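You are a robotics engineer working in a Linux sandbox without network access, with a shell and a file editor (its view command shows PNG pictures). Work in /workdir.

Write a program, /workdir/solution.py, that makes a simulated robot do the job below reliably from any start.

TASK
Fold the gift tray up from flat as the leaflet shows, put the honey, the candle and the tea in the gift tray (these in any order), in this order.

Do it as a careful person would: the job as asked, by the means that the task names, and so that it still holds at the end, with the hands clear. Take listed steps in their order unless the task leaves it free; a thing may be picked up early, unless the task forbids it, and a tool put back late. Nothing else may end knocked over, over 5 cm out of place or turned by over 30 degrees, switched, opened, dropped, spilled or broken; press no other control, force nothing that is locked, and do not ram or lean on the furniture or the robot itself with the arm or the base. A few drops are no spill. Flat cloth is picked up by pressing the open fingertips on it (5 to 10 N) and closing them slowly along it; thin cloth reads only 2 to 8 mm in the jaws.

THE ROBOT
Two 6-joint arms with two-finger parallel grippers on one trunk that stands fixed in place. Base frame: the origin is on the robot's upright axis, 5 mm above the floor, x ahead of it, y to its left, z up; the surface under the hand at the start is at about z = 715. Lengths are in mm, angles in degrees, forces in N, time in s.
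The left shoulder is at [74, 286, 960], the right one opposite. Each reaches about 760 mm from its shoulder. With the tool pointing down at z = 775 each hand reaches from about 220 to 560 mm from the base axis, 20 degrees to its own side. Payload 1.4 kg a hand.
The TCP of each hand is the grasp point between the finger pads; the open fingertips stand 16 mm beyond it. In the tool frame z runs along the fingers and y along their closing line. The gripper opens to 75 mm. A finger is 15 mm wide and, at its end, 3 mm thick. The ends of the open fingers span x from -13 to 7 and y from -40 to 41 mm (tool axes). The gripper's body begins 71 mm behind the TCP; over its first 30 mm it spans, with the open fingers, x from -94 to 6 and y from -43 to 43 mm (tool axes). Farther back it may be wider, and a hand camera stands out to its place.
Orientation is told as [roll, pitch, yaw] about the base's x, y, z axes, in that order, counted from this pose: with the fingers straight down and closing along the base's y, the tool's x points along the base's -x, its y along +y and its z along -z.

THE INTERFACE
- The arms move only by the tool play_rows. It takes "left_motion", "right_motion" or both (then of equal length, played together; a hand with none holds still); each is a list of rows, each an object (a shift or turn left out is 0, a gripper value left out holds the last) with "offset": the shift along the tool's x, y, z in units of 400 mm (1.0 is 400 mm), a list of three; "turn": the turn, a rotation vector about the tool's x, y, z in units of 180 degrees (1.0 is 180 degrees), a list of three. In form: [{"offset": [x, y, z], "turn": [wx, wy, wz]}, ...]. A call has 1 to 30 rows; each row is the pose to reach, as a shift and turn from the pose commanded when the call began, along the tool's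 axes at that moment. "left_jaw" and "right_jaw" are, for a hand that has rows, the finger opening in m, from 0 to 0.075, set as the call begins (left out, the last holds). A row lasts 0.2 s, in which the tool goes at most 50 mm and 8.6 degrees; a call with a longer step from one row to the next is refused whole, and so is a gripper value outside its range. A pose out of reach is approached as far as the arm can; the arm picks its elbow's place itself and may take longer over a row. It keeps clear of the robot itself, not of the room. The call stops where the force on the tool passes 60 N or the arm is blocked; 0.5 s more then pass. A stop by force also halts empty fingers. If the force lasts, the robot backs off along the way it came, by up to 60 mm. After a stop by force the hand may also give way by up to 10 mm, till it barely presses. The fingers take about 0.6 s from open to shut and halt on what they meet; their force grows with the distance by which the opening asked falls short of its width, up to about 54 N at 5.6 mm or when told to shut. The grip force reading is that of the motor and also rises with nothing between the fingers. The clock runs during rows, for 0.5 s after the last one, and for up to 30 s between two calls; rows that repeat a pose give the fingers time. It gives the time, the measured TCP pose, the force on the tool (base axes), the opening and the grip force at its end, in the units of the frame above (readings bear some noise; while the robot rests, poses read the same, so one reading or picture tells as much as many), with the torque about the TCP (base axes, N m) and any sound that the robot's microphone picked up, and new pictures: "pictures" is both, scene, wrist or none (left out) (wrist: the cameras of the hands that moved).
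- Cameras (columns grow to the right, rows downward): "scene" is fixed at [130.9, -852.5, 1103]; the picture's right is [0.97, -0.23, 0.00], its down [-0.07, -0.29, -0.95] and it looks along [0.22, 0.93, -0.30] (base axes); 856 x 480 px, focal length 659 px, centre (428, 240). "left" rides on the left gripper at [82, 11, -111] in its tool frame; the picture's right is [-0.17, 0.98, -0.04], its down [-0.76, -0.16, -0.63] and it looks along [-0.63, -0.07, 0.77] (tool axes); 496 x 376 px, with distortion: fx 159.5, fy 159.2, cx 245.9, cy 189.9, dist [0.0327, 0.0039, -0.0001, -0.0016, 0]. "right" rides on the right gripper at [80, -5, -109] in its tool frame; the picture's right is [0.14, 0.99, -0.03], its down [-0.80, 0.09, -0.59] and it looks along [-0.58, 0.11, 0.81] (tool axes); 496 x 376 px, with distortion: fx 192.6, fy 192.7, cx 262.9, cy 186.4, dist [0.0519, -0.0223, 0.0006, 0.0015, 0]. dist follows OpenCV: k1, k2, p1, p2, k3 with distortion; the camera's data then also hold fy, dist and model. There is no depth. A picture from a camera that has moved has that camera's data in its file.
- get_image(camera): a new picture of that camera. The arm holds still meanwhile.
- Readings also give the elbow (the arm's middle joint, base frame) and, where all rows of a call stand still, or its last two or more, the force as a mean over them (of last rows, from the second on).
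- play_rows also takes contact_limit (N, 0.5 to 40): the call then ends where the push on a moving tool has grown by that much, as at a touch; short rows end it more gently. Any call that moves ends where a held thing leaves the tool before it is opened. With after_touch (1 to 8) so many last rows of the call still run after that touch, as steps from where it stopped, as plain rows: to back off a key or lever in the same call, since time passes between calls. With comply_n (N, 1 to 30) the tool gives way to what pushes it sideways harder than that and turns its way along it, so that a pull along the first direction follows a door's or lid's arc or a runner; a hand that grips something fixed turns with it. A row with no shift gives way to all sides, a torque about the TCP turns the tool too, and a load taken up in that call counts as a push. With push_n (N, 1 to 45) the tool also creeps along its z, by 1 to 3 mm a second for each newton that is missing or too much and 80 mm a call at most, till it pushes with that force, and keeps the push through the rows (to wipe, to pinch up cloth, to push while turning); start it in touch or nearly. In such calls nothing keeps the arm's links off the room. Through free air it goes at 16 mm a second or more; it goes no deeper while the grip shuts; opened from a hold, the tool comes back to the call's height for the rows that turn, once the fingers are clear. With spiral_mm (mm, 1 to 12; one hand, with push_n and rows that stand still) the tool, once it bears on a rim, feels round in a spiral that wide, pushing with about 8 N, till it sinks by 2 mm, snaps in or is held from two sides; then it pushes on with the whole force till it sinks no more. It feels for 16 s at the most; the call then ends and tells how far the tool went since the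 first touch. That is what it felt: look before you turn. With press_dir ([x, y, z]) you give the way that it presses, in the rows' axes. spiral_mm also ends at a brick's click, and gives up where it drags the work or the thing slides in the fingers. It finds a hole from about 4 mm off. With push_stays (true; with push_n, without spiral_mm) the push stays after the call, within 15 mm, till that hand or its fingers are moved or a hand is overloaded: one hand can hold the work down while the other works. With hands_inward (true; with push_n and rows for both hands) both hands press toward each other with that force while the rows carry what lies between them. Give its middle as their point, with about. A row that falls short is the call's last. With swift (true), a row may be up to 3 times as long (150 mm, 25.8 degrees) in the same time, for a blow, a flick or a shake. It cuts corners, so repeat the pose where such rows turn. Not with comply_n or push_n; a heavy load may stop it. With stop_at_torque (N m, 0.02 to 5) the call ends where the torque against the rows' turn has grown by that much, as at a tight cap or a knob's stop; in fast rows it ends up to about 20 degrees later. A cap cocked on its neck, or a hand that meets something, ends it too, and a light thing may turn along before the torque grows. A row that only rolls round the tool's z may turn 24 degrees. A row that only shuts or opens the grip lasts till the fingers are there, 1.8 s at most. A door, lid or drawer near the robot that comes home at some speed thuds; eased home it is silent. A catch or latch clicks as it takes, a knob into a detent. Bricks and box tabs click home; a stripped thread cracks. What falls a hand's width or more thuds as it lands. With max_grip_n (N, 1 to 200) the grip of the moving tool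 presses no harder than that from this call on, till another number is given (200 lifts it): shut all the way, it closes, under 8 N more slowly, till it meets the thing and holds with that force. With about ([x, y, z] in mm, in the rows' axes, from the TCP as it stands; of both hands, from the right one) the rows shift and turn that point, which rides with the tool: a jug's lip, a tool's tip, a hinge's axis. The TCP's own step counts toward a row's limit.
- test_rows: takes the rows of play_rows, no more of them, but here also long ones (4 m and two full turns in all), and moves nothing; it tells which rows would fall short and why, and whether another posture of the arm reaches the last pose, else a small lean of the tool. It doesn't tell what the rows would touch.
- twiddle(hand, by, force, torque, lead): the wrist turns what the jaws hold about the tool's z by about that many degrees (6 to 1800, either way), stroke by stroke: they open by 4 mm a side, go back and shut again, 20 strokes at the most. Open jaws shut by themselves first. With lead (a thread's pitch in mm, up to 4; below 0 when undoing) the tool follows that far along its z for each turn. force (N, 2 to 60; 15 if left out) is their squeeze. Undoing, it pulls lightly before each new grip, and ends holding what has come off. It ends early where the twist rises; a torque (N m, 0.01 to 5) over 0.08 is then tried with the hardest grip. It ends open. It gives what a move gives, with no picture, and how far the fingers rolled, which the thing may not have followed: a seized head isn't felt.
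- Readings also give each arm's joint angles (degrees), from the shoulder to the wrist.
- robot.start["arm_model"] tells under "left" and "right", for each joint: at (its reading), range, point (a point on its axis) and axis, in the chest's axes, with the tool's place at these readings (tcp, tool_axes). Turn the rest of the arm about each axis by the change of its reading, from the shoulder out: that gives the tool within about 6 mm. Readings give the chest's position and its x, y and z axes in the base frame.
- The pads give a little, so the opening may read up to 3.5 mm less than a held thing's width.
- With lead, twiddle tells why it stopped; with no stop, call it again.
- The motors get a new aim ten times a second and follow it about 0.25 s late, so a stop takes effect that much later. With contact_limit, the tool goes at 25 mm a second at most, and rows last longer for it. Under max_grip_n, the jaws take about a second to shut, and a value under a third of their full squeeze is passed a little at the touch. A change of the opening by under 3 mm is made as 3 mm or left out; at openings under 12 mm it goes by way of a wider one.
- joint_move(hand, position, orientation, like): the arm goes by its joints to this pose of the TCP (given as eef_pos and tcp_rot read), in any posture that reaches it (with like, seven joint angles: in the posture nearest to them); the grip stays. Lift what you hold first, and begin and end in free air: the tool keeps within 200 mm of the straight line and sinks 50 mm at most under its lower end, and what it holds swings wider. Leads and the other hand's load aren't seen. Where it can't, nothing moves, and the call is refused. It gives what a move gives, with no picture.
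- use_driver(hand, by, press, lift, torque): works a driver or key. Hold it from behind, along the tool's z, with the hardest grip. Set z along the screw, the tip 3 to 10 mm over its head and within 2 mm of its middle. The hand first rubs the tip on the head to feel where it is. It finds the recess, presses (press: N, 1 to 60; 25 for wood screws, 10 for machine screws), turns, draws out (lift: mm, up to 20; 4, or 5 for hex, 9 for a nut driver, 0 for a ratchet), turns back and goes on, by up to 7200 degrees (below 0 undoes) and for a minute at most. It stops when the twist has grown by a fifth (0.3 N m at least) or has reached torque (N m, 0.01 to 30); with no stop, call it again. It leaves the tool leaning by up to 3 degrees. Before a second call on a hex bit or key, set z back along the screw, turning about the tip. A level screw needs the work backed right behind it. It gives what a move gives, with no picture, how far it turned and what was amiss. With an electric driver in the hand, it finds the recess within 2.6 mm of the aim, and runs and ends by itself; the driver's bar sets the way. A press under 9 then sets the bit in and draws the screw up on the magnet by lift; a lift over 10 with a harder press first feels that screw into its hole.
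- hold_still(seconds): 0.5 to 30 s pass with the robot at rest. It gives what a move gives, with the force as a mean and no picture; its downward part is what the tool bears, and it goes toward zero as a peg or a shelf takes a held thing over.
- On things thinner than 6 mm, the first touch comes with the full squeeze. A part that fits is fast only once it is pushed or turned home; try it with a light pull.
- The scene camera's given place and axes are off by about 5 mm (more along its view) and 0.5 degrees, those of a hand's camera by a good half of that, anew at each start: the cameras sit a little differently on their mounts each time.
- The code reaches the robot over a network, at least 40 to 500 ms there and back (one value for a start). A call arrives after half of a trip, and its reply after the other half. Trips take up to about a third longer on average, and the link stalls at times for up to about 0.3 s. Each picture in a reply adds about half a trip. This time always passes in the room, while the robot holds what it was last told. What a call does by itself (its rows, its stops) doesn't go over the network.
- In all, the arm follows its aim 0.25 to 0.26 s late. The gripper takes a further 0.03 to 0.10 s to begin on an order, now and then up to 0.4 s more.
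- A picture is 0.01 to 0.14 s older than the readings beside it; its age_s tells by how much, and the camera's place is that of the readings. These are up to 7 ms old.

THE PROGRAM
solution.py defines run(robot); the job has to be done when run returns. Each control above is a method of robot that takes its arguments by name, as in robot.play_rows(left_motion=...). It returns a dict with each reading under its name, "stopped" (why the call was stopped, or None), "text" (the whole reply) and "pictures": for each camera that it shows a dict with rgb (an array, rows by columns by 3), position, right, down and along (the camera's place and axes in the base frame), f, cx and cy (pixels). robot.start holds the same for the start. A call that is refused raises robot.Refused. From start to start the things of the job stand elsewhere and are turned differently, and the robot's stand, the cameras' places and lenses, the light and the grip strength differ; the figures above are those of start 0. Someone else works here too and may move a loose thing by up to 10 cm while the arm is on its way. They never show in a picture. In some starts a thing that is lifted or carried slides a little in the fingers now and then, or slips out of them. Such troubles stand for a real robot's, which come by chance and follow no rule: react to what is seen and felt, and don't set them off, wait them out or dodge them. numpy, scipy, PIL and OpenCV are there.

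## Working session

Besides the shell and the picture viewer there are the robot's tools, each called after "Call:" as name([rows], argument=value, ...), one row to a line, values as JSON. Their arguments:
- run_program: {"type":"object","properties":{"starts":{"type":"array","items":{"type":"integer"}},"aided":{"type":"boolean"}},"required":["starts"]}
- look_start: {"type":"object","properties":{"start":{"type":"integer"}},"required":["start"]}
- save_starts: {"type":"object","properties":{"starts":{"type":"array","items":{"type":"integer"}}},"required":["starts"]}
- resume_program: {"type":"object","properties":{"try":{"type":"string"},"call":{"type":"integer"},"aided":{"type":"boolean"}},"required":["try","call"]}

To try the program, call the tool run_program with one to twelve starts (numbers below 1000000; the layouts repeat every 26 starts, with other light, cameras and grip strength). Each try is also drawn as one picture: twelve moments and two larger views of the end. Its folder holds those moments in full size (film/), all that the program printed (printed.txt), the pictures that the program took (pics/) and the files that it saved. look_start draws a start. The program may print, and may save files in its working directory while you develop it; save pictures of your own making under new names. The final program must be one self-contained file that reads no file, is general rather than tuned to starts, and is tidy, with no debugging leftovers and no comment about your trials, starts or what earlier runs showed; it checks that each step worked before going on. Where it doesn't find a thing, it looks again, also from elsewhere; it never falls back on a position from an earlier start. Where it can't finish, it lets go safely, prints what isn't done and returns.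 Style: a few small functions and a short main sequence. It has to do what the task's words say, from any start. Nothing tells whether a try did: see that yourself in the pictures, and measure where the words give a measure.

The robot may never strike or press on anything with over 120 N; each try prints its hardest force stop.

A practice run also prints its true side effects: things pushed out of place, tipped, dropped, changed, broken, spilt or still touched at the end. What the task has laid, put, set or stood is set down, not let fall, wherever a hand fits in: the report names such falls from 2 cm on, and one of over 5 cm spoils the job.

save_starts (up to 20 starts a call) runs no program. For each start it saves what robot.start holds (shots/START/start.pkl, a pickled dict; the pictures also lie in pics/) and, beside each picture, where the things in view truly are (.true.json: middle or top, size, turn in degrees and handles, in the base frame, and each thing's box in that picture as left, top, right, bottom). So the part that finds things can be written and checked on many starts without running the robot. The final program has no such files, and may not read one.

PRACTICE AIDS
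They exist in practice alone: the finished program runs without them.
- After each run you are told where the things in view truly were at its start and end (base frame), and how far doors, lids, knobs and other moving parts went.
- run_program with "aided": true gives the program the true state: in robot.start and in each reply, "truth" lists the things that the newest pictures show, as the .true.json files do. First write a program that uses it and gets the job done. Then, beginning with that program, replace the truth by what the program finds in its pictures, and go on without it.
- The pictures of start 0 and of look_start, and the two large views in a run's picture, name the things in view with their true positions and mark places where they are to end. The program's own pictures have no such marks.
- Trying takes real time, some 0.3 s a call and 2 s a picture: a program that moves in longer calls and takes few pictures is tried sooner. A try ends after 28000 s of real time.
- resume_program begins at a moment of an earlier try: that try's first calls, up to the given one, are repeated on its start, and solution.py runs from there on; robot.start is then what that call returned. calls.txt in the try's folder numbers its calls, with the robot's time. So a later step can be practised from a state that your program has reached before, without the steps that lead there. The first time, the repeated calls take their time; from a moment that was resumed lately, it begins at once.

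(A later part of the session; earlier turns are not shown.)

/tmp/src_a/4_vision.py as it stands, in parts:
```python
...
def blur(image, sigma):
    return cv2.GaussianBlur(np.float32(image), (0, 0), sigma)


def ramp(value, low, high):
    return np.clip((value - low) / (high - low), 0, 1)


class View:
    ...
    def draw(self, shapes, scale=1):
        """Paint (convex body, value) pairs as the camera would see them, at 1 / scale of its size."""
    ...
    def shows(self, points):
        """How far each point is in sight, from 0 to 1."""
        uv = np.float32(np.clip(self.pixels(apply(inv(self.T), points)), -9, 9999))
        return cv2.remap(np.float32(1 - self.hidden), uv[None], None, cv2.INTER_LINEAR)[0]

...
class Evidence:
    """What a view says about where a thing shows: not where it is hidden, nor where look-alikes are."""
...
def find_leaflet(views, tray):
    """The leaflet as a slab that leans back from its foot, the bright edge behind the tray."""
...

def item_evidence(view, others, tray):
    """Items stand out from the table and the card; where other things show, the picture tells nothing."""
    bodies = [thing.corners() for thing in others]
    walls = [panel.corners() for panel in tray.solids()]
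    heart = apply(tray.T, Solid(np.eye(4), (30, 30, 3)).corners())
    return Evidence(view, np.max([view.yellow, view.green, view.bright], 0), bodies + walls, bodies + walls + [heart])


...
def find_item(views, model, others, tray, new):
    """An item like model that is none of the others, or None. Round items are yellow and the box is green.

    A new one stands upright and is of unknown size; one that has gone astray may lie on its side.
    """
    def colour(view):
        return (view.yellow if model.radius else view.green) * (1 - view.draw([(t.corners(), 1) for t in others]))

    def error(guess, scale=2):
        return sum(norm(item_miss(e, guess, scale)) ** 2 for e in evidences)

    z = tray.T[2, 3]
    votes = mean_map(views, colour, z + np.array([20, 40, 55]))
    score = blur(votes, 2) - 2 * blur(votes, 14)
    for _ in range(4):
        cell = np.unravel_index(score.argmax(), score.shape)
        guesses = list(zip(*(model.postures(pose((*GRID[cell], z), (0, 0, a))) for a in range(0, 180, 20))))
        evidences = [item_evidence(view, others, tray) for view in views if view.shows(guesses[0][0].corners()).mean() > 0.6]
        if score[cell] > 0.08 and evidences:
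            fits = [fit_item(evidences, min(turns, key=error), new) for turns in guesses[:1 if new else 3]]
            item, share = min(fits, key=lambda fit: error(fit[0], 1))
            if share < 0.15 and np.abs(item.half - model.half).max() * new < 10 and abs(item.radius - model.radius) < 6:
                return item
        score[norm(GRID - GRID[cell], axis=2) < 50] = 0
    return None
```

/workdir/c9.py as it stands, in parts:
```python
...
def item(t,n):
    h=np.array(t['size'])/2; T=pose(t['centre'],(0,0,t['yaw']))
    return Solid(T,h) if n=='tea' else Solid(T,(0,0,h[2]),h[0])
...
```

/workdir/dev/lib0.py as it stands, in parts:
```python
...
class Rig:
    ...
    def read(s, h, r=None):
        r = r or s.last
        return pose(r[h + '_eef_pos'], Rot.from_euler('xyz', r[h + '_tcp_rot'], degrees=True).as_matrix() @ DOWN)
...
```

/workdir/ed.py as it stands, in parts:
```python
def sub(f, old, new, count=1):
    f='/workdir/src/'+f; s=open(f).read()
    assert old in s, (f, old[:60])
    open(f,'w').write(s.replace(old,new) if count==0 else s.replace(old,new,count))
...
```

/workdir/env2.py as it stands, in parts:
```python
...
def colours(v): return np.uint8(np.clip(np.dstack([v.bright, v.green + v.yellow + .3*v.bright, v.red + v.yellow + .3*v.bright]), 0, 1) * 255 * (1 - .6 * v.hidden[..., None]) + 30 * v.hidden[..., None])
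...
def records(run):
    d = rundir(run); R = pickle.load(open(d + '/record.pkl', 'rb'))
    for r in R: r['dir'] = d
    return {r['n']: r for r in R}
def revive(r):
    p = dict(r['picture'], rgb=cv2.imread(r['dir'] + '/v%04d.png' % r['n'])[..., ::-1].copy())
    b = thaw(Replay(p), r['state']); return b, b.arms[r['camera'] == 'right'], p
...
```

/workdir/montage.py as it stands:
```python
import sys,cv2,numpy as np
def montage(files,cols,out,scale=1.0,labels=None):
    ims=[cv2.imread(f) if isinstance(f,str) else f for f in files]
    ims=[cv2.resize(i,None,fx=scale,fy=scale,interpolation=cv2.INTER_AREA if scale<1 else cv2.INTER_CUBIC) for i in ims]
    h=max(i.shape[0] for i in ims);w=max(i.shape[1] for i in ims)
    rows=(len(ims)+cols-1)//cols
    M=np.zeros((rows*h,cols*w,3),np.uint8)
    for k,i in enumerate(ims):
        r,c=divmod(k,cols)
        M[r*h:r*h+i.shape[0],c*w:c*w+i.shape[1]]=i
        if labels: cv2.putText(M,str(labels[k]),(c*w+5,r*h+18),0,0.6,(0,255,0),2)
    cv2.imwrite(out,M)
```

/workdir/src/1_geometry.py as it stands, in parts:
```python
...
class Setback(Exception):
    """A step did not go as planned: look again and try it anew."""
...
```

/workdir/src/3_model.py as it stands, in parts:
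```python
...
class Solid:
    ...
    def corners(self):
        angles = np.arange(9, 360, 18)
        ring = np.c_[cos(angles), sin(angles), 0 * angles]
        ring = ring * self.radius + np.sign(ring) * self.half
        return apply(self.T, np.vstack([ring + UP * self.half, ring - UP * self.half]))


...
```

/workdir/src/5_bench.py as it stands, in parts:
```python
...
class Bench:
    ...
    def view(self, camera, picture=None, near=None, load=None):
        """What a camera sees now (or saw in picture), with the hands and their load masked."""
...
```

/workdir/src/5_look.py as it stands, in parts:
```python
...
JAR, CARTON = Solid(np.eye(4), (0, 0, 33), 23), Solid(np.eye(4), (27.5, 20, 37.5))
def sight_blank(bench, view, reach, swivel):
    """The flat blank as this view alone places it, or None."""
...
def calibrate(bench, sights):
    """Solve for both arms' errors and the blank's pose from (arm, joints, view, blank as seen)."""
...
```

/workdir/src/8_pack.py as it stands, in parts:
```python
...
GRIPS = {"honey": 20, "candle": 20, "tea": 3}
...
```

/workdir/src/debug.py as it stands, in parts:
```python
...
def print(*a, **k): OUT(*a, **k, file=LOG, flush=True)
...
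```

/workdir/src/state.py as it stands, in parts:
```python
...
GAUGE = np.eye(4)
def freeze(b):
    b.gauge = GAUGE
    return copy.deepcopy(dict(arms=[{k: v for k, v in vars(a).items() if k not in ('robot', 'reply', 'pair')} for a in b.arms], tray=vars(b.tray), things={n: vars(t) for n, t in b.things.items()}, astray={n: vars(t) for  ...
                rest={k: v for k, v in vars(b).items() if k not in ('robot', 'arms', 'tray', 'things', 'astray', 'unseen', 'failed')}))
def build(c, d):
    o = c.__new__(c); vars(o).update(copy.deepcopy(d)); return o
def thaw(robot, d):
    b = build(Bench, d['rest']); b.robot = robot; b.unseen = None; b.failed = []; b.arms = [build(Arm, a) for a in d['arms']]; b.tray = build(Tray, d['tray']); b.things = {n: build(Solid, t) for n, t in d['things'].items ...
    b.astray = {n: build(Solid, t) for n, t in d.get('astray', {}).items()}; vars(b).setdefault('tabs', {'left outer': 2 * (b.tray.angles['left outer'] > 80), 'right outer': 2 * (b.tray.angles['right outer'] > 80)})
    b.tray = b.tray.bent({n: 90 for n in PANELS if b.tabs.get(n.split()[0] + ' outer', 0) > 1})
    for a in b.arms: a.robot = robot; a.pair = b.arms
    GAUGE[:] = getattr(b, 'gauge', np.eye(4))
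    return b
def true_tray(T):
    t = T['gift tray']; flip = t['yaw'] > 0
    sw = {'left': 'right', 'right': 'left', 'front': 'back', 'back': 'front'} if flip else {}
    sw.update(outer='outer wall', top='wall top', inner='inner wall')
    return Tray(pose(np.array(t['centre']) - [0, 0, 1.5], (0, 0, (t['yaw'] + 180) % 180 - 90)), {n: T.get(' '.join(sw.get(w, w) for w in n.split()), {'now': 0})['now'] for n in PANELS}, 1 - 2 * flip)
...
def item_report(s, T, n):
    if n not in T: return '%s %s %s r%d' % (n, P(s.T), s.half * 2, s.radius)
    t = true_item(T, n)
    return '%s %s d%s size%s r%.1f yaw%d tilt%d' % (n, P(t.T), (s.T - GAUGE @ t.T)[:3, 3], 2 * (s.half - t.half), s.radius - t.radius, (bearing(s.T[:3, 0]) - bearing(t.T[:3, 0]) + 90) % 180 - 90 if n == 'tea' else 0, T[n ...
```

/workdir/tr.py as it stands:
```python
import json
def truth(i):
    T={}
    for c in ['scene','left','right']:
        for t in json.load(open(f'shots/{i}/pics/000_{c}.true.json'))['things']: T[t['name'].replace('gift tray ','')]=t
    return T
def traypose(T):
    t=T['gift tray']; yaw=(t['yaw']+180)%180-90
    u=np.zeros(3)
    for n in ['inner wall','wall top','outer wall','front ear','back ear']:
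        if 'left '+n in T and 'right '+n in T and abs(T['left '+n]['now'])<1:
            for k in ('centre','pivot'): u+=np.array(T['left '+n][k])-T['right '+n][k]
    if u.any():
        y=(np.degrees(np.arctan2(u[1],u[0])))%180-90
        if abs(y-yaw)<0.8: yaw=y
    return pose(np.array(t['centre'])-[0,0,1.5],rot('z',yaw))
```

```bash
cd /workdir && ls runs | tail -30; ls runs/077_start16 | head -80; cat d1.py; cat lg.sh
```

```text
071_start2
072_start2
073_start2
074_start4
075_start10
075_start11
075_start12
075_start13
075_start8
075_start9
076_start12
077_start12
077_start13
077_start14
077_start15
077_start16
077_start17
078_start13
079_start13
080_start13
081_start13
082_start13
083_start13
084_start13
085_start13
086_start13
087_start15
088_start15
089_start4
090_start17
calls.txt
data.pkl
film
film.png
log.txt
pics
printed.txt
record.pkl
solution.py
v0011.png
v0012.png
v0015.png
v0017.png
v0019.png
v0021.png
v0023.png
v0025.png
v0027.png
v0030.png
v0032.png
v0034.png
v0036.png
v0038.png
v0040.png
v0042.png
v0043.png
v0046.png
v0049.png
v0051.png
v0054.png
v0056.png
v0058.png
v0059.png
v0060.png
v0062.png
v0064.png
v0066.png
v0068.png
v0070.png
v0072.png
v0074.png
v0077.png
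v0079.png
v0081.png
v0083.png
v0085.png
v0087.png
v0089.png
v0090.png
v0093.png
v0096.png
v0098.png
v0101.png
v0103.png
v0105.png
v0106.png
v0107.png
v0109.png
v0111.png
v0113.png
v0115.png
v0117.png
v0119.png
v0121.png
v0124.png
v0126.png
v0128.png
v0130.png
v0132.png
v0134.png
v0136.png
v0137.png
v0140.png
v0143.png
v0145.png
v0148.png
v0150.png
v0152.png
exec(open('env2.py').read())
ims=[]
for arg in sys.argv[1:]:
    run,ns=arg.split(':'); R=records(run)
    for n in eval(ns+','):
        b,a,p=revive(R[n]); L=R[n]['load'] and build(Solid,R[n]['load']); v=b.view(R[n]['camera'],load=L)
        try:
            if 'worked' in R[n]: track(b,a,R[n]['worked'],L)
        except Setback as e: print(e)
        print(n,tray_report(b.tray,R[n]['truth']) if R[n]['truth'] else {short(k):round(x) for k,x in b.tray.angles.items()},'%.3f'%tray_misfit(b.tray_evidence(v),b.tray))
        ims.append(drawn(b,v,p))
        if os.environ.get('C'): ims.append(colours(v))
montage(ims,min(3,len(ims)) if len(ims)!=4 else 2,'m1.png',1.2 if len(ims)>4 else 1.5)
# usage: lg.sh run from to  (prints log lines between call numbers, dropping unchanged angles)
python3 - "$@" <<'P'
import sys,glob,re
f=sorted(glob.glob('/workdir/runs/%s*/log.txt'%sys.argv[1].replace('.','_start')))[0]; a,b=int(sys.argv[2]),int(sys.argv[3]); last={}; n=0
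for l in open(f):
    if 'stops so far' in l or not (l.startswith(('#','   .','Try','Done','Not','END','cal','err','   honey','   candle','   tea')) or 'Error' in l): continue
    l=l.rstrip().replace('np.int64','').replace('np.float64','').replace('array',''); m=re.match(r'\s*[.#](\d+)',l)
    if m: n=int(m.group(1))
    if l.startswith('   .'):
        def r(m):
            k,v=m.groups(); same=last.get(k)==v; last[k]=v; return '' if same else m.group(0)
        l=re.sub(r' ([A-Z]+)=([-,\d]+)',r,l)
    elif ' track ' in l: l=re.sub(r' [A-Z]+=-?\d+[+-][0-3]\b','',l)
    if a<=n<=b: print(re.sub(r' +',' ',l).replace('[ ','[')[:190])
P
```

```bash
cd /workdir && cat > g1.py <<'E'
exec(open('env2.py').read())
def survey_views(run):
    f='/tmp/sv_%s.pkl'%run
    R=records(run); sights=[]; b=None; ns=sorted(R); scene=None
    for n in ns:
        r=R[n]
        if 'survey' not in r['by']: break
        if 'find_blank' in r['by']:
            if sights: break
            continue
        if 'search' in r['by']: break
        b1,a,p=revive(r)
        if b is None: b=b1
        v=b1.view(r['camera'])
        if r['camera']=='scene': scene=v; b.tray.facing=b1.tray.facing; break
        t=sight_blank(b1,v,30,0)
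        if t: sights.append((b.arms[r['camera']=='right'],a.q,v,inv(v.T)@t.T))
    b.tray=b1.tray
    for a,a1 in zip(b.arms,b1.arms): a.error=a1.error
    calibrate(b,sights)
    return b,[s[2] for s in sights]+[scene],r['truth']
if __name__=='__main__':
    b,views,T=survey_views(sys.argv[1])
    for n in GRIPS: print(n,T[n]['centre'],T[n]['size'])
    ims=[]
    for v in views:
        ims+= [cv2.resize(np.uint8(np.clip(v.rgb[...,::-1],0,255)),(496,376)), cv2.resize(colours(v),(496,376))]
    montage(ims,6,'m1.png',0.6)
E
python3 g1.py 077.16
```

```text
honey [380.0, 262.0, 756.0] [46.0, 46.0, 58.0]
candle [380.0, -372.0, 762.0] [46.0, 46.0, 71.0]
tea [417.0, -445.0, 762.0] [51.0, 37.0, 69.0]
```

View /workdir/m1.png

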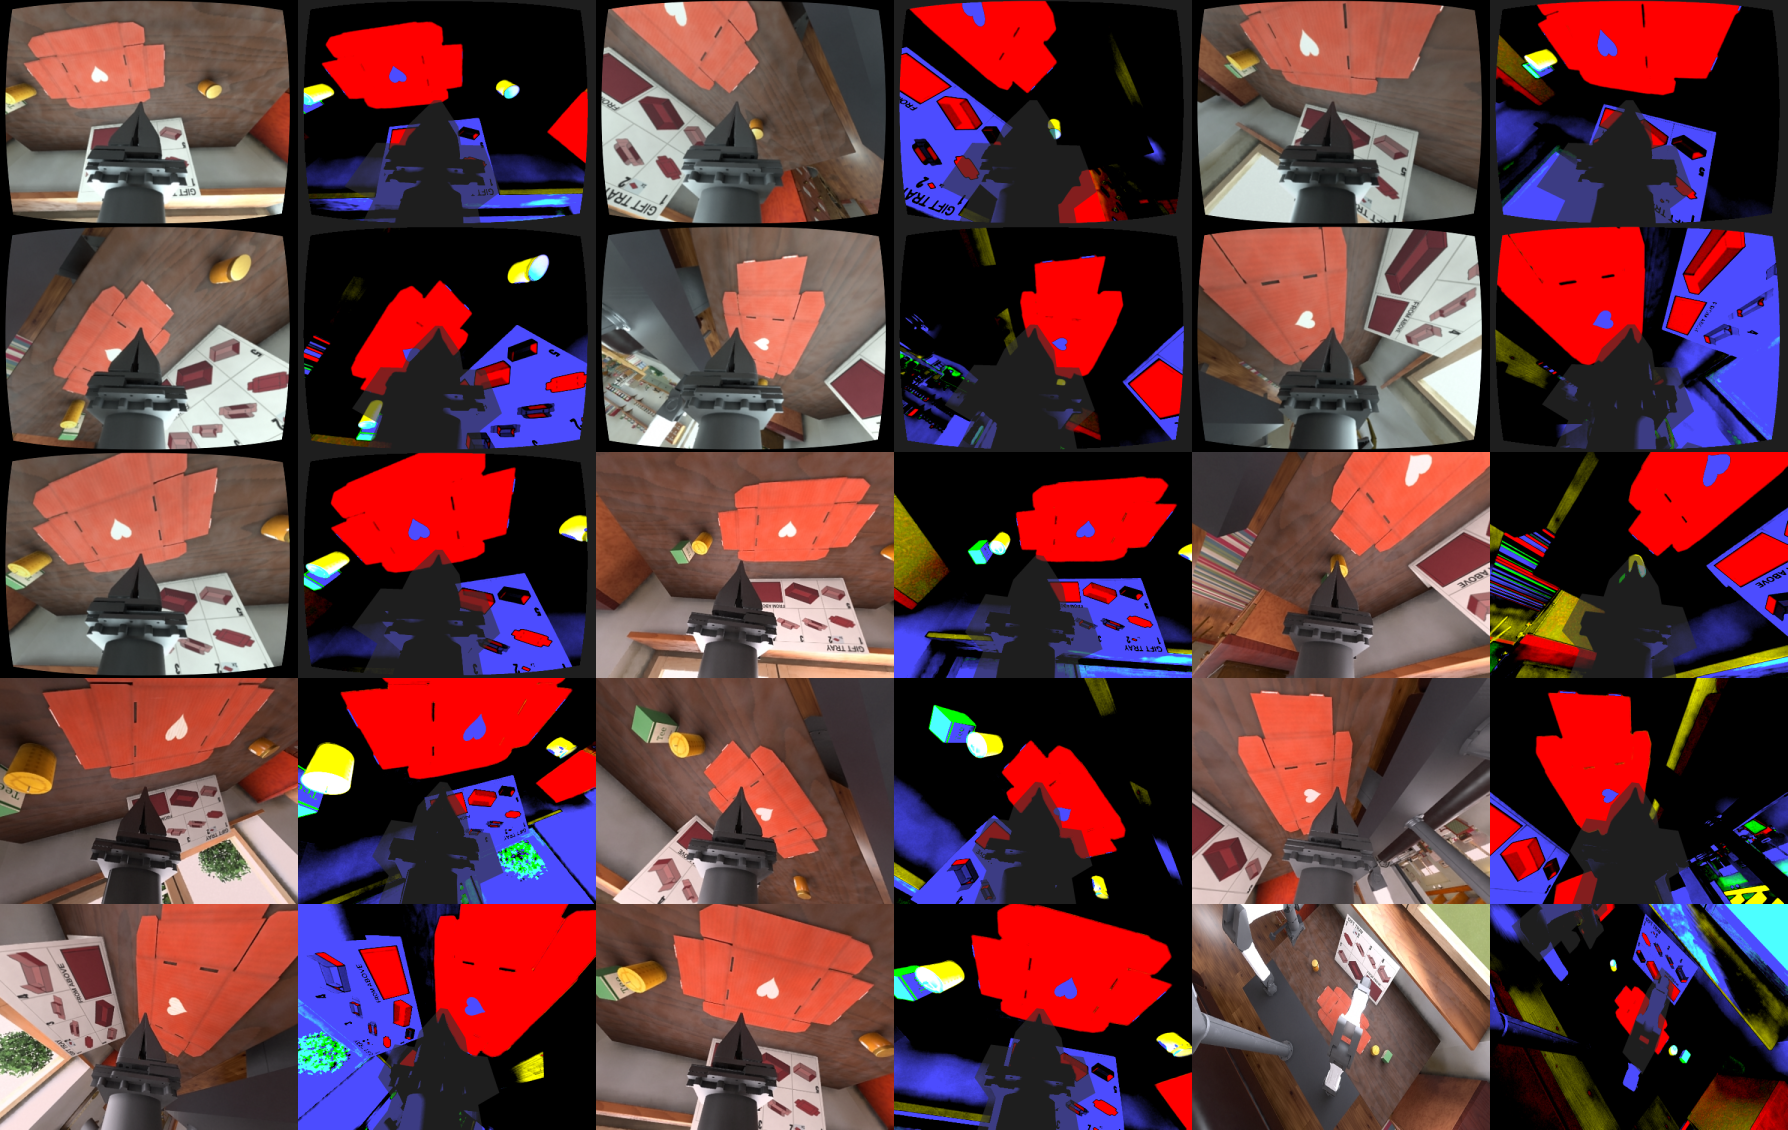

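```bash
cd /workdir && cat > g2.py <<'E'
__name__='x'
exec(open('g1.py').read())
_fit=fit_item
def fit_item(e,i,l):
    r=_fit(e,i,l)
    if os.environ.get('V'): print('    cand',i.T[:2,3],'->',r[0].T[:2,3],2*r[0].half,'%.1f share %.3f n%d'%(r[0].radius,r[1],len(e)))
    return r
for run in sys.argv[1:]:
    f='/tmp/sv_%s.pkl'%run
    if os.path.exists(f):
        d,vs,T=pickle.load(open(f,'rb')); b=thaw(None,d); views=[build(View,v) for v in vs]
    else:
        b,views,T=survey_views(run); pickle.dump((freeze(b),[vars(v) for v in views],T),open(f,'wb'))
    GAUGE[:3, 3] = (b.tray.T - true_tray(T).T)[:3, 3]
    b.things={'leaflet':find_leaflet(views,b.tray)}
    print(run)
    def search(bench,model,views,new):
        r=find_item(views, model, list(bench.things.values()), bench.tray, new)
        if not r: raise Setback('missing')
        return r
    try:
        if 'find_items' in globals(): find_items(b,views)
        else:
            for name, model in (("tea", CARTON), ("candle", JAR), ("honey", JAR)): b.things[name] = search(b, model, views, True)
            b.things["honey"], b.things["candle"] = sorted((b.things["honey"], b.things["candle"]), key=lambda item: item.half[2] / item.radius)
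    except Setback as e: print('  FAIL',e)
    for n in GRIPS:
        if n in b.things: print('  ',item_report(b.things[n],T,n))
E
V=1 python3 g2.py 077.16 077.15 077.14 077.13 077.12 077.17 075.8 075.9 075.10 075.11; cat src/8_pack.py
```

```text
077.16
    cand [ 420. -455.] -> [ 407.  -416.9] [56.6 40.4 81.9] 0.0 share 0.194 n6
    cand [385. 275.] -> [361.7 252.6] [54.  39.7 69.6] 0.0 share 0.056 n7
    cand [ 375. -360.] -> [ 383.1 -367.8] [ 0.  0. 71.] 24.6 share 0.177 n8
    cand [ 405. -400.] -> [ 387.6 -379.2] [ 0.   0.  75.6] 25.6 share 0.220 n8
    cand [160. -30.] -> [163.4 -33.4] [ 0.   0.  62.2] 19.4 share 0.344 n6
    cand [ 165. -345.] -> [ 175.6 -358.2] [ 0.   0.  62.1] 19.8 share 0.420 n3
  FAIL missing
   tea (417,-445,-172) d[-51.5 689.1  -0.7] size[3.  2.7 0.6] r0.0 yaw50 tilt0
077.15
    cand [ 465. -245.] -> [ 438.4 -227.2] [53.4 39.8 71. ] 0.0 share 0.041 n7
    cand [ 390. -300.] -> [ 398.  -314.6] [ 0.   0.  64.5] 22.8 share 0.003 n5
    cand [470. 330.] -> [480.1 325.5] [ 0.  0. 64.] 22.8 share 0.022 n7
   honey (486,307,12) d[-9.4  0.2  0.5] size[0. 0. 2.] r-0.7 yaw0 tilt0
   candle (384,-331,59) d[10.5 -1.9 -1.3] size[ 0.   0.  -2.5] r0.3 yaw0 tilt0
   tea (428,-244,23) d[ 6.9 -1.5 -0. ] size[1.4 1.8 1. ] r0.0 yaw-19 tilt0
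077.14
    cand [ 270. -365.] -> [ 276.6 -367.4] [58.3 40.7 82.9] 0.0 share 0.012 n5
    cand [ 540. -340.] -> [ 543.7 -343. ] [ 0.   0.  68.5] 22.9 share 0.006 n7
    cand [440. 205.] -> [434.  191.6] [ 0.  0. 61.] 22.6 share 0.020 n5
   honey (442,185,-27) d[-9.1 -1.   2. ] size[0. 0. 4.] r-0.4 yaw0 tilt0
   candle (536,-353,55) d[ 6.6  2.5 -3.2] size[ 0.   0.  -5.5] r1.4 yaw0 tilt0
   tea (269,-373,-88) d[ 6.5 -2.   1. ] size[-0.7 -2.3  1.9] r0.0 yaw2 tilt0
077.13
    cand [ 445. -375.] -> [ 465.  -387.7] [54.7 39.8 77.2] 0.0 share 0.005 n7
    cand [ 500. -260.] -> [ 509.  -266.1] [ 0.   0.  64.8] 22.7 share 0.005 n9
    cand [400. 225.] -> [405.4 236.1] [ 0.  0. 64.] 23.2 share 0.010 n8
   honey (413,233,98) d[-8.3 -2.2  1.5] size[0. 0. 2.] r-1.3 yaw0 tilt0
   candle (504,-275,85) d[ 4.3  3.6 -1.1] size[ 0.   0.  -3.2] r1.7 yaw0 tilt0
   tea (456,-394,-35) d[8.3 1.  0.1] size[ 2.7  1.8 -0.8] r0.0 yaw1 tilt0
077.12
    cand [ 360. -210.] -> [ 374.9 -216.4] [55.6 40.2 78.6] 0.0 share 0.005 n8
    cand [ 540. -335.] -> [ 540.8 -335.5] [ 0.   0.  64.7] 23.2 share 0.014 n8
    cand [505. 400.] -> [515.  415.8] [ 0.   0.  63.2] 23.1 share 0.020 n5
   honey (524,418,80) d[-3.8 -4.1  2.1] size[0.  0.  2.2] r-0.4 yaw0 tilt0
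   candle (540,-333,-15) d[ 6.  -4.4 -2.1] size[ 0.   0.  -5.3] r1.2 yaw0 tilt0
   tea (379,-217,135) d[ 1.  -1.3  0.8] size[0.6 0.2 0.6] r0.0 yaw0 tilt0
077.17
    cand [ 540. -135.] -> [ 509.1 -111.2] [55.9 40.  77.8] 0.0 share 0.150 n8
    cand [515. -90.] -> [ 503.5 -107.9] [56.3 40.  80.1] 0.0 share 0.129 n8
    cand [595. -85.] -> [598.5 -88.3] [ 0.   0.  65.2] 22.5 share 0.014 n10
    cand [220. 460.] -> [221.7 452.2] [ 0.   0.  66.6] 24.3 share 0.011 n2
   honey (223,453,21) d[-2.7 -4.2  3.8] size[0.  0.  7.6] r-1.2 yaw0 tilt0
   candle (595,-94,-149) d[ 2.1  2.3 -1.9] size[ 0.   0.  -2.8] r2.0 yaw0 tilt0
   tea (495,-114,68) d[7.  2.7 0.6] size[-2.7 -3.   1.1] r0.0 yaw-14 tilt0
075.8
    cand [ 305. -295.] -> [ 289.2 -280.5] [55.5 40.1 82.9] 0.0 share 0.026 n3
    cand [ 435. -215.] -> [ 438.2 -221.6] [ 0.   0.  69.1] 23.5 share 0.003 n8
    cand [235. 380.] -> [236.3 386.3] [ 0.   0.  60.1] 23.5 share 0.010 n2
   honey (212,399,148) d[15.5  1.8  1.6] size[0.  0.  4.1] r-0.5 yaw0 tilt0
   candle (439,-204,155) d[-9.5 -3.1 -1.9] size[ 0.   0.  -1.9] r0.5 yaw0 tilt0
   tea (292,-273,-142) d[-11.6   7.1   2.9] size[0.5 0.1 7.9] r0.0 yaw-1 tilt0
075.9
    cand [ 515. -270.] -> [ 485.7 -250.3] [54.8 39.9 75.6] 0.0 share 0.023 n8
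    cand [ 370. -275.] -> [ 377.3 -291.8] [ 0.   0.  67.6] 22.8 share 0.004 n7
    cand [320. 360.] -> [320.6 345.1] [ 0.   0.  61.4] 22.6 share 0.014 n6
   honey (322,348,-45) d[ 5.8  2.4 -0.8] size[ 0.   0.  -2.6] r-0.4 yaw0 tilt0
   candle (386,-283,-118) d[-1.5 -3.6 -2.7] size[ 0.   0.  -6.4] r1.3 yaw0 tilt0
   tea (491,-239,45) d[ 1.9 -6.  -0.7] size[ 2.8  1.9 -2.4] r0.0 yaw0 tilt0
075.10
    cand [ 475. -155.] -> [ 501.6 -160.8] [55.3 39.9 78.5] 0.0 share 0.003 n7
    cand [505. -20.] -> [513.6 -21.4] [ 0.   0.  70.1] 23.2 share 0.006 n10
    cand [355. 405.] -> [364.6 412.3] [ 0.   0.  63.1] 23.5 share 0.014 n8
   honey (367,403,-28) d[-9.4  2.2  0. ] size[0.  0.  0.1] r-1.0 yaw0 tilt0
   candle (495,-35,-43) d[11.5  6.5 -2.4] size[ 0.   0.  -4.9] r0.7 yaw0 tilt0
   tea (479,-173,-7) d[15.5  5.1  0.7] size[2.3 0.9 0.5] r0.0 yaw2 tilt0
075.11
    cand [ 310. -395.] -> [ 328.  -396.2] [54.1 39.8 71.9] 0.0 share 0.006 n6
    cand [495. 105.] -> [506.  112.4] [ 0.   0.  61.4] 22.6 share 0.011 n8
    cand [ 235. -285.] -> [ 237.3 -294.8] [ 0.   0.  69.7] 23.2 share 0.014 n6
   honey (519,111,-177) d[-4.7 -1.5  3.2] size[0.  0.  5.4] r-0.4 yaw0 tilt0
   candle (243,-296,-177) d[ 2.6 -1.7 -2.7] size[ 0.   0.  -5.3] r0.7 yaw0 tilt0
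   tea (332,-399,147) d[ 4.3 -0.1  0.5] size[3.1 2.8 0.9] r0.0 yaw1 tilt0
# ---------------------------------------------------------------- packing

GRIPS = {"honey": 20, "candle": 20, "tea": 3}
BERTHS = [(-24, 56), (-24, -56), (24, 0)]


def pick_stroke(bench, name, heading, tilt, slack, _):
    """Take an item by its sides, a little below its top, and lift it."""
    item = bench.things[name]
    footing, height = item.footing(), np.ptp(item.corners()[:, 2])
    T = footing @ pose((0, 0, max(22, height - 22)), (0, 0, heading)) @ hand((0, 0, 0), 0, (tilt, 0)) @ pose((3, 0, 14))
    width = np.ptp(item.corners() @ T[:3, 1])
    wide, before = min(75, width + slack), T @ pose((0, 0, -45))
    return [Key(raised(before, 40), wide), Key(before, wide, rest=0), Key(T, wide, exact=True),
            Key(raised(T, 80), width, grip=GRIPS[name], load=item.moved(inv(T) @ item.T))]


def put_stroke(held, spot, heading, tray):
    """Set the item of the key held down in the tray, press it lightly on the base and let go."""
    hold = inv(held.load.moved(held.T @ held.load.T).footing()) @ held.T
    T = tray.T @ pose((*spot, 3), (0, 0, heading + 90 - bearing(hold[:3, 1]))) @ hold
    width, wide, shut = held.width, min(75, held.width + 16), dict(jaw=held.jaw, grip=held.grip, load=held.load)
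    return [Key(raised(T, 75), width, **shut), Key(raised(T, 40), width, rest=0, **shut),
            Key(raised(T, 16), width, exact=True, **shut), Key(raised(T, -2), width, -2 * UP, speed=25, rest=2, **shut),
            Key(raised(T, -2), wide, rest=3), Key(raised(T, 30), wide, rest=0, speed=40), Key(raised(T, 80), wide)]


def plan_pick(bench, name):
    item = bench.things[name]
    any_way = item.radius and item.T[2, 2] > 0.5
    options = []
    for arm, heading, tilt, slack in product(bench.arms, range(0, 360, 15 if any_way else 90), (0, -15, 15, -30, -40, -50), (34, 18)):
        width = np.ptp(item.corners() @ (item.footing() @ pose(turn=(0, 0, heading)))[:3, 1])
        cost = abs(tilt) / 100 + width / 50 - slack / 80 + distance(arm.foot, item.T) / 2000
        options += [(cost, arm, partial(pick_stroke, bench, name, heading, tilt, slack))] * int(width < 62)
    return bench.choose(options, bench.tray, [name])


def plan_put(bench, arm, held):
    shifts = [(0, 0), (10, 0), (-10, 0), (0, 8), (0, -8), (0, 25), (0, -25), (48, 0), (-48, 0)]
    options = [(norm(shift) / 80, arm, partial(put_stroke, held, np.add(berth, shift), heading))
               for berth, shift, heading in product(BERTHS, shifts, range(-135, 136, 15))]
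    return bench.choose(options, bench.tray)[2]


def refit(bench, view, name):
    """Refit an item to the view; if it is not where it was thought to be, it has gone astray."""
    item = bench.things.pop(name)
    fitted, error = fit_item([item_evidence(view, bench.things.values(), bench.tray)], item, False)
    if error < 0.15 and distance(item.T, fitted.T) < 18:
        bench.things[name] = fitted
    else:
        bench.astray[name] = item


def round_up(bench):
    """Find the items that have gone astray, looking first where they were last."""
    for name, item in list(bench.astray.items()):
        arm = min(bench.arms, key=lambda arm: distance(arm.foot, item.T))
        bench.park(bench.other(arm))
        inspect(bench, arm)
        views = [bench.view(arm.name)]
        for heading, aside in ((30, 40), (-30, -40)):
            bench.hover(arm, np.r_[item.T[:2, 3] + (0, aside), bench.tray.T[2, 3]], 170, heading)
            views.append(bench.view(arm.name))
        bench.things[name] = search(bench, item, views, False)
        del bench.astray[name]


def take(bench, name):
    """Pick an item up; gives the arm and the keys that it went through."""
    clearance, arm, stroke = plan_pick(bench, name)
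    if clearance < 0:
        raise Setback("there is no room to take the " + name)
    bench.park(bench.other(arm))
    bench.release(arm)
    bench.travel(arm, stroke(bench.tray)[0])
    refit(bench, bench.view(arm.name, near=bench.things[name]), name)
    if bench.astray:
        raise Setback("the %s has moved" % name)
    keys = stroke(bench.tray)
    bench.astray[name] = bench.things.pop(name)
    arm.follow(keys[:-1])
    keys[-1].jaw = arm.close_on(keys[-1])
    arm.follow(keys[-1:])
    if arm.squeeze < 0.5:
        raise Setback("the %s is not in the jaws" % name)
    return arm, keys


def carry(bench, name):
    """Take one item to the tray and see that it, and all that were there, are in it."""
    arm, pick = take(bench, name)
    held = pick[-1]
    try:
        bench.travel(arm, plan_put(bench, arm, held)(bench.tray)[0])
        track(bench, arm, load=held.load)
        put = plan_put(bench, arm, held)(bench.tray)
        bench.travel(arm, put[0])
    except Setback:
        bench.astray[name] = held.load.moved(arm.here() @ held.load.T)
        if arm.squeeze > 0.5:  # set it back where it stood
            bench.travel(arm, held)
            arm.follow([Key(pick[-2].T, held.jaw, grip=held.grip)] + pick[-2::-1])
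        raise
    arm.follow(put[1:4])
    bench.astray[name] = held.load.moved(raised(put[3].T, 2) @ held.load.T)
    arm.follow(put[4:])
    bench.things[name] = bench.astray.pop(name)
    inspect(bench, arm)
    view = bench.view(arm.name)
    for packed in [name for name in GRIPS if name not in unpacked(bench)]:
        refit(bench, view, packed)


def unpacked(bench):
    def inside(item):
        return (np.abs(apply(inv(bench.tray.T), item.T[:3, 3])[:2]) < (54, 82)).all()

    return [name for name in GRIPS if name in bench.astray or not inside(bench.things[name])]


def pack_next(bench):
    round_up(bench)
    if unpacked(bench):
        carry(bench, max(unpacked(bench), key=lambda name: plan_pick(bench, name)[0]))


def pack(bench):
    with suppress(Setback):
        centre(bench)
    repeat(bench, partial(pack_next, bench), lambda: not unpacked(bench), 12, "put all three items in the tray")
```

```bash
cd /workdir && cat ed.py && python3 - <<'E'
from ed import *
sub('4_vision.py','''def item_evidence(view, others, tray):
    """Items stand out from the table and the card; where other things show, the picture tells nothing."""''','''def item_evidence(view, others, tray, unknown=0):
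    """Items stand out from the table and the card; where other things show, known or not, the picture tells nothing."""''')
sub('4_vision.py','''    return Evidence(view, np.max([view.yellow, view.green, view.bright], 0), bodies + walls, bodies + walls + [heart])
''','''    seen = np.max([view.yellow, view.green, view.bright], 0) * (1 - unknown)
    return Evidence(view, seen, bodies + walls, bodies + walls + [heart], unknown)
''')
sub('4_vision.py','''        return (view.yellow if model.radius else view.green) * (1 - view.draw([(t.corners(), 1) for t in others]))
''','''        return (view.yellow if model.radius else view.green - view.yellow / 2) * (1 - view.draw([(t.corners(), 1) for t in others]))

    def unknown_jars(view):
        return ramp(blur(view.yellow, 4), 0.15, 0.3) * (new and not model.radius)
''')
sub('4_vision.py','''        evidences = [item_evidence(view, others, tray) for view in views if view.shows(guesses[0][0].corners()).mean() > 0.6]
''','''        evidences = [item_evidence(view, others, tray, unknown_jars(view))
                     for view in views if view.shows(guesses[0][0].corners()).mean() > 0.6]
''')
sub('5_look.py','''    for name, model in (("tea", CARTON), ("candle", JAR), ("honey", JAR)):
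        bench.things[name] = search(bench, model, views, True)
    stout_first = sorted((bench.things["honey"], bench.things["candle"]), key=lambda item: item.half[2] / item.radius)
    bench.things["honey"], bench.things["candle"] = stout_first
''','''    find_items(bench, views)
''')
sub('5_look.py','''def search(bench''','''def find_items(bench, views):
    """Find each item twice, the second time with its neighbours known. The honey is stouter than the candle."""
    for name, model in [("tea", CARTON), ("candle", JAR), ("honey", JAR)] * 2:
        bench.things.pop(name, None)
        bench.things[name] = search(bench, model, views, True)
    stout_first = sorted((bench.things["honey"], bench.things["candle"]), key=lambda item: item.half[2] / item.radius)
    bench.things["honey"], bench.things["candle"] = stout_first


def search(bench''')
E
V=1 python3 g2.py 077.16 077.15 077.17; python3 g2.py  077.14 077.13 077.12  075.8 075.9 075.10 075.11
```

```text
def sub(f, old, new, count=1):
    f='/workdir/src/'+f; s=open(f).read()
    assert old in s, (f, old[:60])
    open(f,'w').write(s.replace(old,new) if count==0 else s.replace(old,new,count))
def cut(f, start, end, new):
    f='/workdir/src/'+f; s=open(f).read(); a=s.index(start); b=s.index(end,a) if end else len(s)
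    open(f,'w').write(s[:a]+new+s[b:])
077.16
    cand [ 420. -455.] -> [ 418.3 -430.8] [53.9 40.  74.4] 0.0 share 0.021 n6
    cand [360. 250.] -> [368.5 264.5] [ 0.   0.  61.9] 22.5 share 0.027 n6
    cand [ 370. -355.] -> [ 381.8 -364.4] [ 0.   0.  67.1] 23.4 share 0.001 n8
    cand [ 420. -455.] -> [ 418.4 -431. ] [53.6 40.1 74.5] 0.0 share 0.018 n6
    cand [360. 250.] -> [368.5 264.5] [ 0.   0.  61.9] 22.5 share 0.027 n6
    cand [ 370. -355.] -> [ 381.8 -364.4] [ 0.   0.  67.1] 23.4 share 0.001 n8
   honey (380,262,107) d[-7.7 -5.9  1.5] size[0.  0.  3.9] r-0.5 yaw0 tilt0
   candle (380,-372,-67) d[ 5.6 -0.8 -2. ] size[ 0.   0.  -3.9] r0.4 yaw0 tilt0
   tea (417,-445,-172) d[5.2 5.6 1.7] size[2.6 3.1 5.5] r0.0 yaw71 tilt0
077.15
    cand [ 465. -245.] -> [ 439.6 -227.1] [53.8 39.7 70.3] 0.0 share 0.026 n7
    cand [ 390. -300.] -> [ 397.9 -314.4] [ 0.   0.  64.6] 22.8 share 0.003 n5
    cand [470. 330.] -> [480.1 325.5] [ 0.  0. 64.] 22.8 share 0.022 n7
    cand [ 465. -245.] -> [ 439.5 -227.1] [53.8 39.8 70.3] 0.0 share 0.026 n7
    cand [ 390. -300.] -> [ 398.1 -314.7] [ 0.   0.  64.4] 22.7 share 0.003 n5
    cand [470. 330.] -> [480.1 325.5] [ 0.  0. 64.] 22.8 share 0.022 n7
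   honey (486,307,12) d[-9.4  0.2  0.5] size[0. 0. 2.] r-0.7 yaw0 tilt0
   candle (384,-331,59) d[10.6 -2.  -1.3] size[ 0.   0.  -2.6] r0.2 yaw0 tilt0
   tea (428,-244,23) d[ 8.  -1.4 -0.4] size[1.8 1.8 0.3] r0.0 yaw-7 tilt0
077.17
    cand [ 895. -445.] -> [ 880.7 -464.6] [54.8 40.  74.9] 0.0 share 0.019 n5
    cand [595. -85.] -> [598.4 -89.5] [ 0.   0.  64.9] 22.7 share 0.140 n10
    cand [220. 460.] -> [221.7 452.2] [ 0.   0.  66.6] 24.3 share 0.011 n2
    cand [ 895. -445.] -> [ 880.7 -464.6] [54.8 40.  74.9] 0.0 share 0.019 n5
    cand [595. -85.] -> [598.4 -89.5] [ 0.   0.  64.9] 22.7 share 0.140 n10
    cand [220. 460.] -> [221.7 452.2] [ 0.   0.  66.6] 24.3 share 0.011 n2
   honey (223,453,21) d[-2.7 -4.2  3.8] size[0.  0.  7.6] r-1.2 yaw0 tilt0
   candle (595,-94,-149) d[ 2.   1.1 -2. ] size[ 0.   0.  -3.1] r2.2 yaw0 tilt0
   tea (495,-114,68) d[ 384.2 -354.    -2. ] size[-4.2 -3.  -4.1] r0.0 yaw76 tilt0
077.14
   honey (442,185,-27) d[-9.1 -1.   2. ] size[0. 0. 4.] r-0.4 yaw0 tilt0
   candle (536,-353,55) d[ 6.6  2.5 -3.2] size[ 0.   0.  -5.5] r1.4 yaw0 tilt0
   tea (269,-373,-88) d[ 6.6 -1.8  1. ] size[-0.9 -2.3  2. ] r0.0 yaw3 tilt0
077.13
   honey (413,233,98) d[-8.3 -2.2  1.5] size[0. 0. 2.] r-1.3 yaw0 tilt0
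   candle (504,-275,85) d[ 4.3  3.6 -1.1] size[ 0.   0.  -3.2] r1.7 yaw0 tilt0
   tea (456,-394,-35) d[8.2 1.1 0.2] size[ 2.6  1.9 -0.6] r0.0 yaw1 tilt0
077.12
   honey (524,418,80) d[-3.8 -4.1  2.1] size[0.  0.  2.2] r-0.4 yaw0 tilt0
   candle (540,-333,-15) d[ 6.  -4.4 -2.1] size[ 0.   0.  -5.3] r1.2 yaw0 tilt0
   tea (379,-217,135) d[ 1.1 -1.4  0.8] size[0.6 0.2 0.5] r0.0 yaw0 tilt0
075.8
   honey (212,399,148) d[15.5  1.8  1.6] size[0.  0.  4.1] r-0.5 yaw0 tilt0
   candle (439,-204,155) d[-9.5 -3.1 -1.9] size[ 0.   0.  -1.9] r0.5 yaw0 tilt0
   tea (292,-273,-142) d[ 589.8 -397.8   -1.4] size[ 0.  -0.  -0.7] r0.0 yaw-6 tilt0
075.9
   honey (322,348,-45) d[ 5.8  2.4 -0.8] size[ 0.   0.  -2.6] r-0.4 yaw0 tilt0
   candle (386,-283,-118) d[-1.5 -3.6 -2.7] size[ 0.   0.  -6.4] r1.3 yaw0 tilt0
   tea (491,-239,45) d[ 1.4 -5.7 -0.5] size[ 2.8  1.9 -2.1] r0.0 yaw1 tilt0
075.10
   honey (367,403,-28) d[-9.4  2.2  0. ] size[0.  0.  0.1] r-1.0 yaw0 tilt0
   candle (495,-35,-43) d[11.5  6.4 -2.5] size[ 0.   0.  -4.9] r0.7 yaw0 tilt0
   tea (479,-173,-7) d[16.1  4.9  0.6] size[2.  0.9 0.3] r0.0 yaw1 tilt0
075.11
   honey (519,111,-177) d[-4.7 -1.5  3.2] size[0.  0.  5.4] r-0.4 yaw0 tilt0
   candle (243,-296,-177) d[ 2.6 -1.7 -2.7] size[ 0.   0.  -5.3] r0.7 yaw0 tilt0
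   tea (332,-399,147) d[4.2 0.6 0.7] size[3.  2.8 1.4] r0.0 yaw2 tilt0
```

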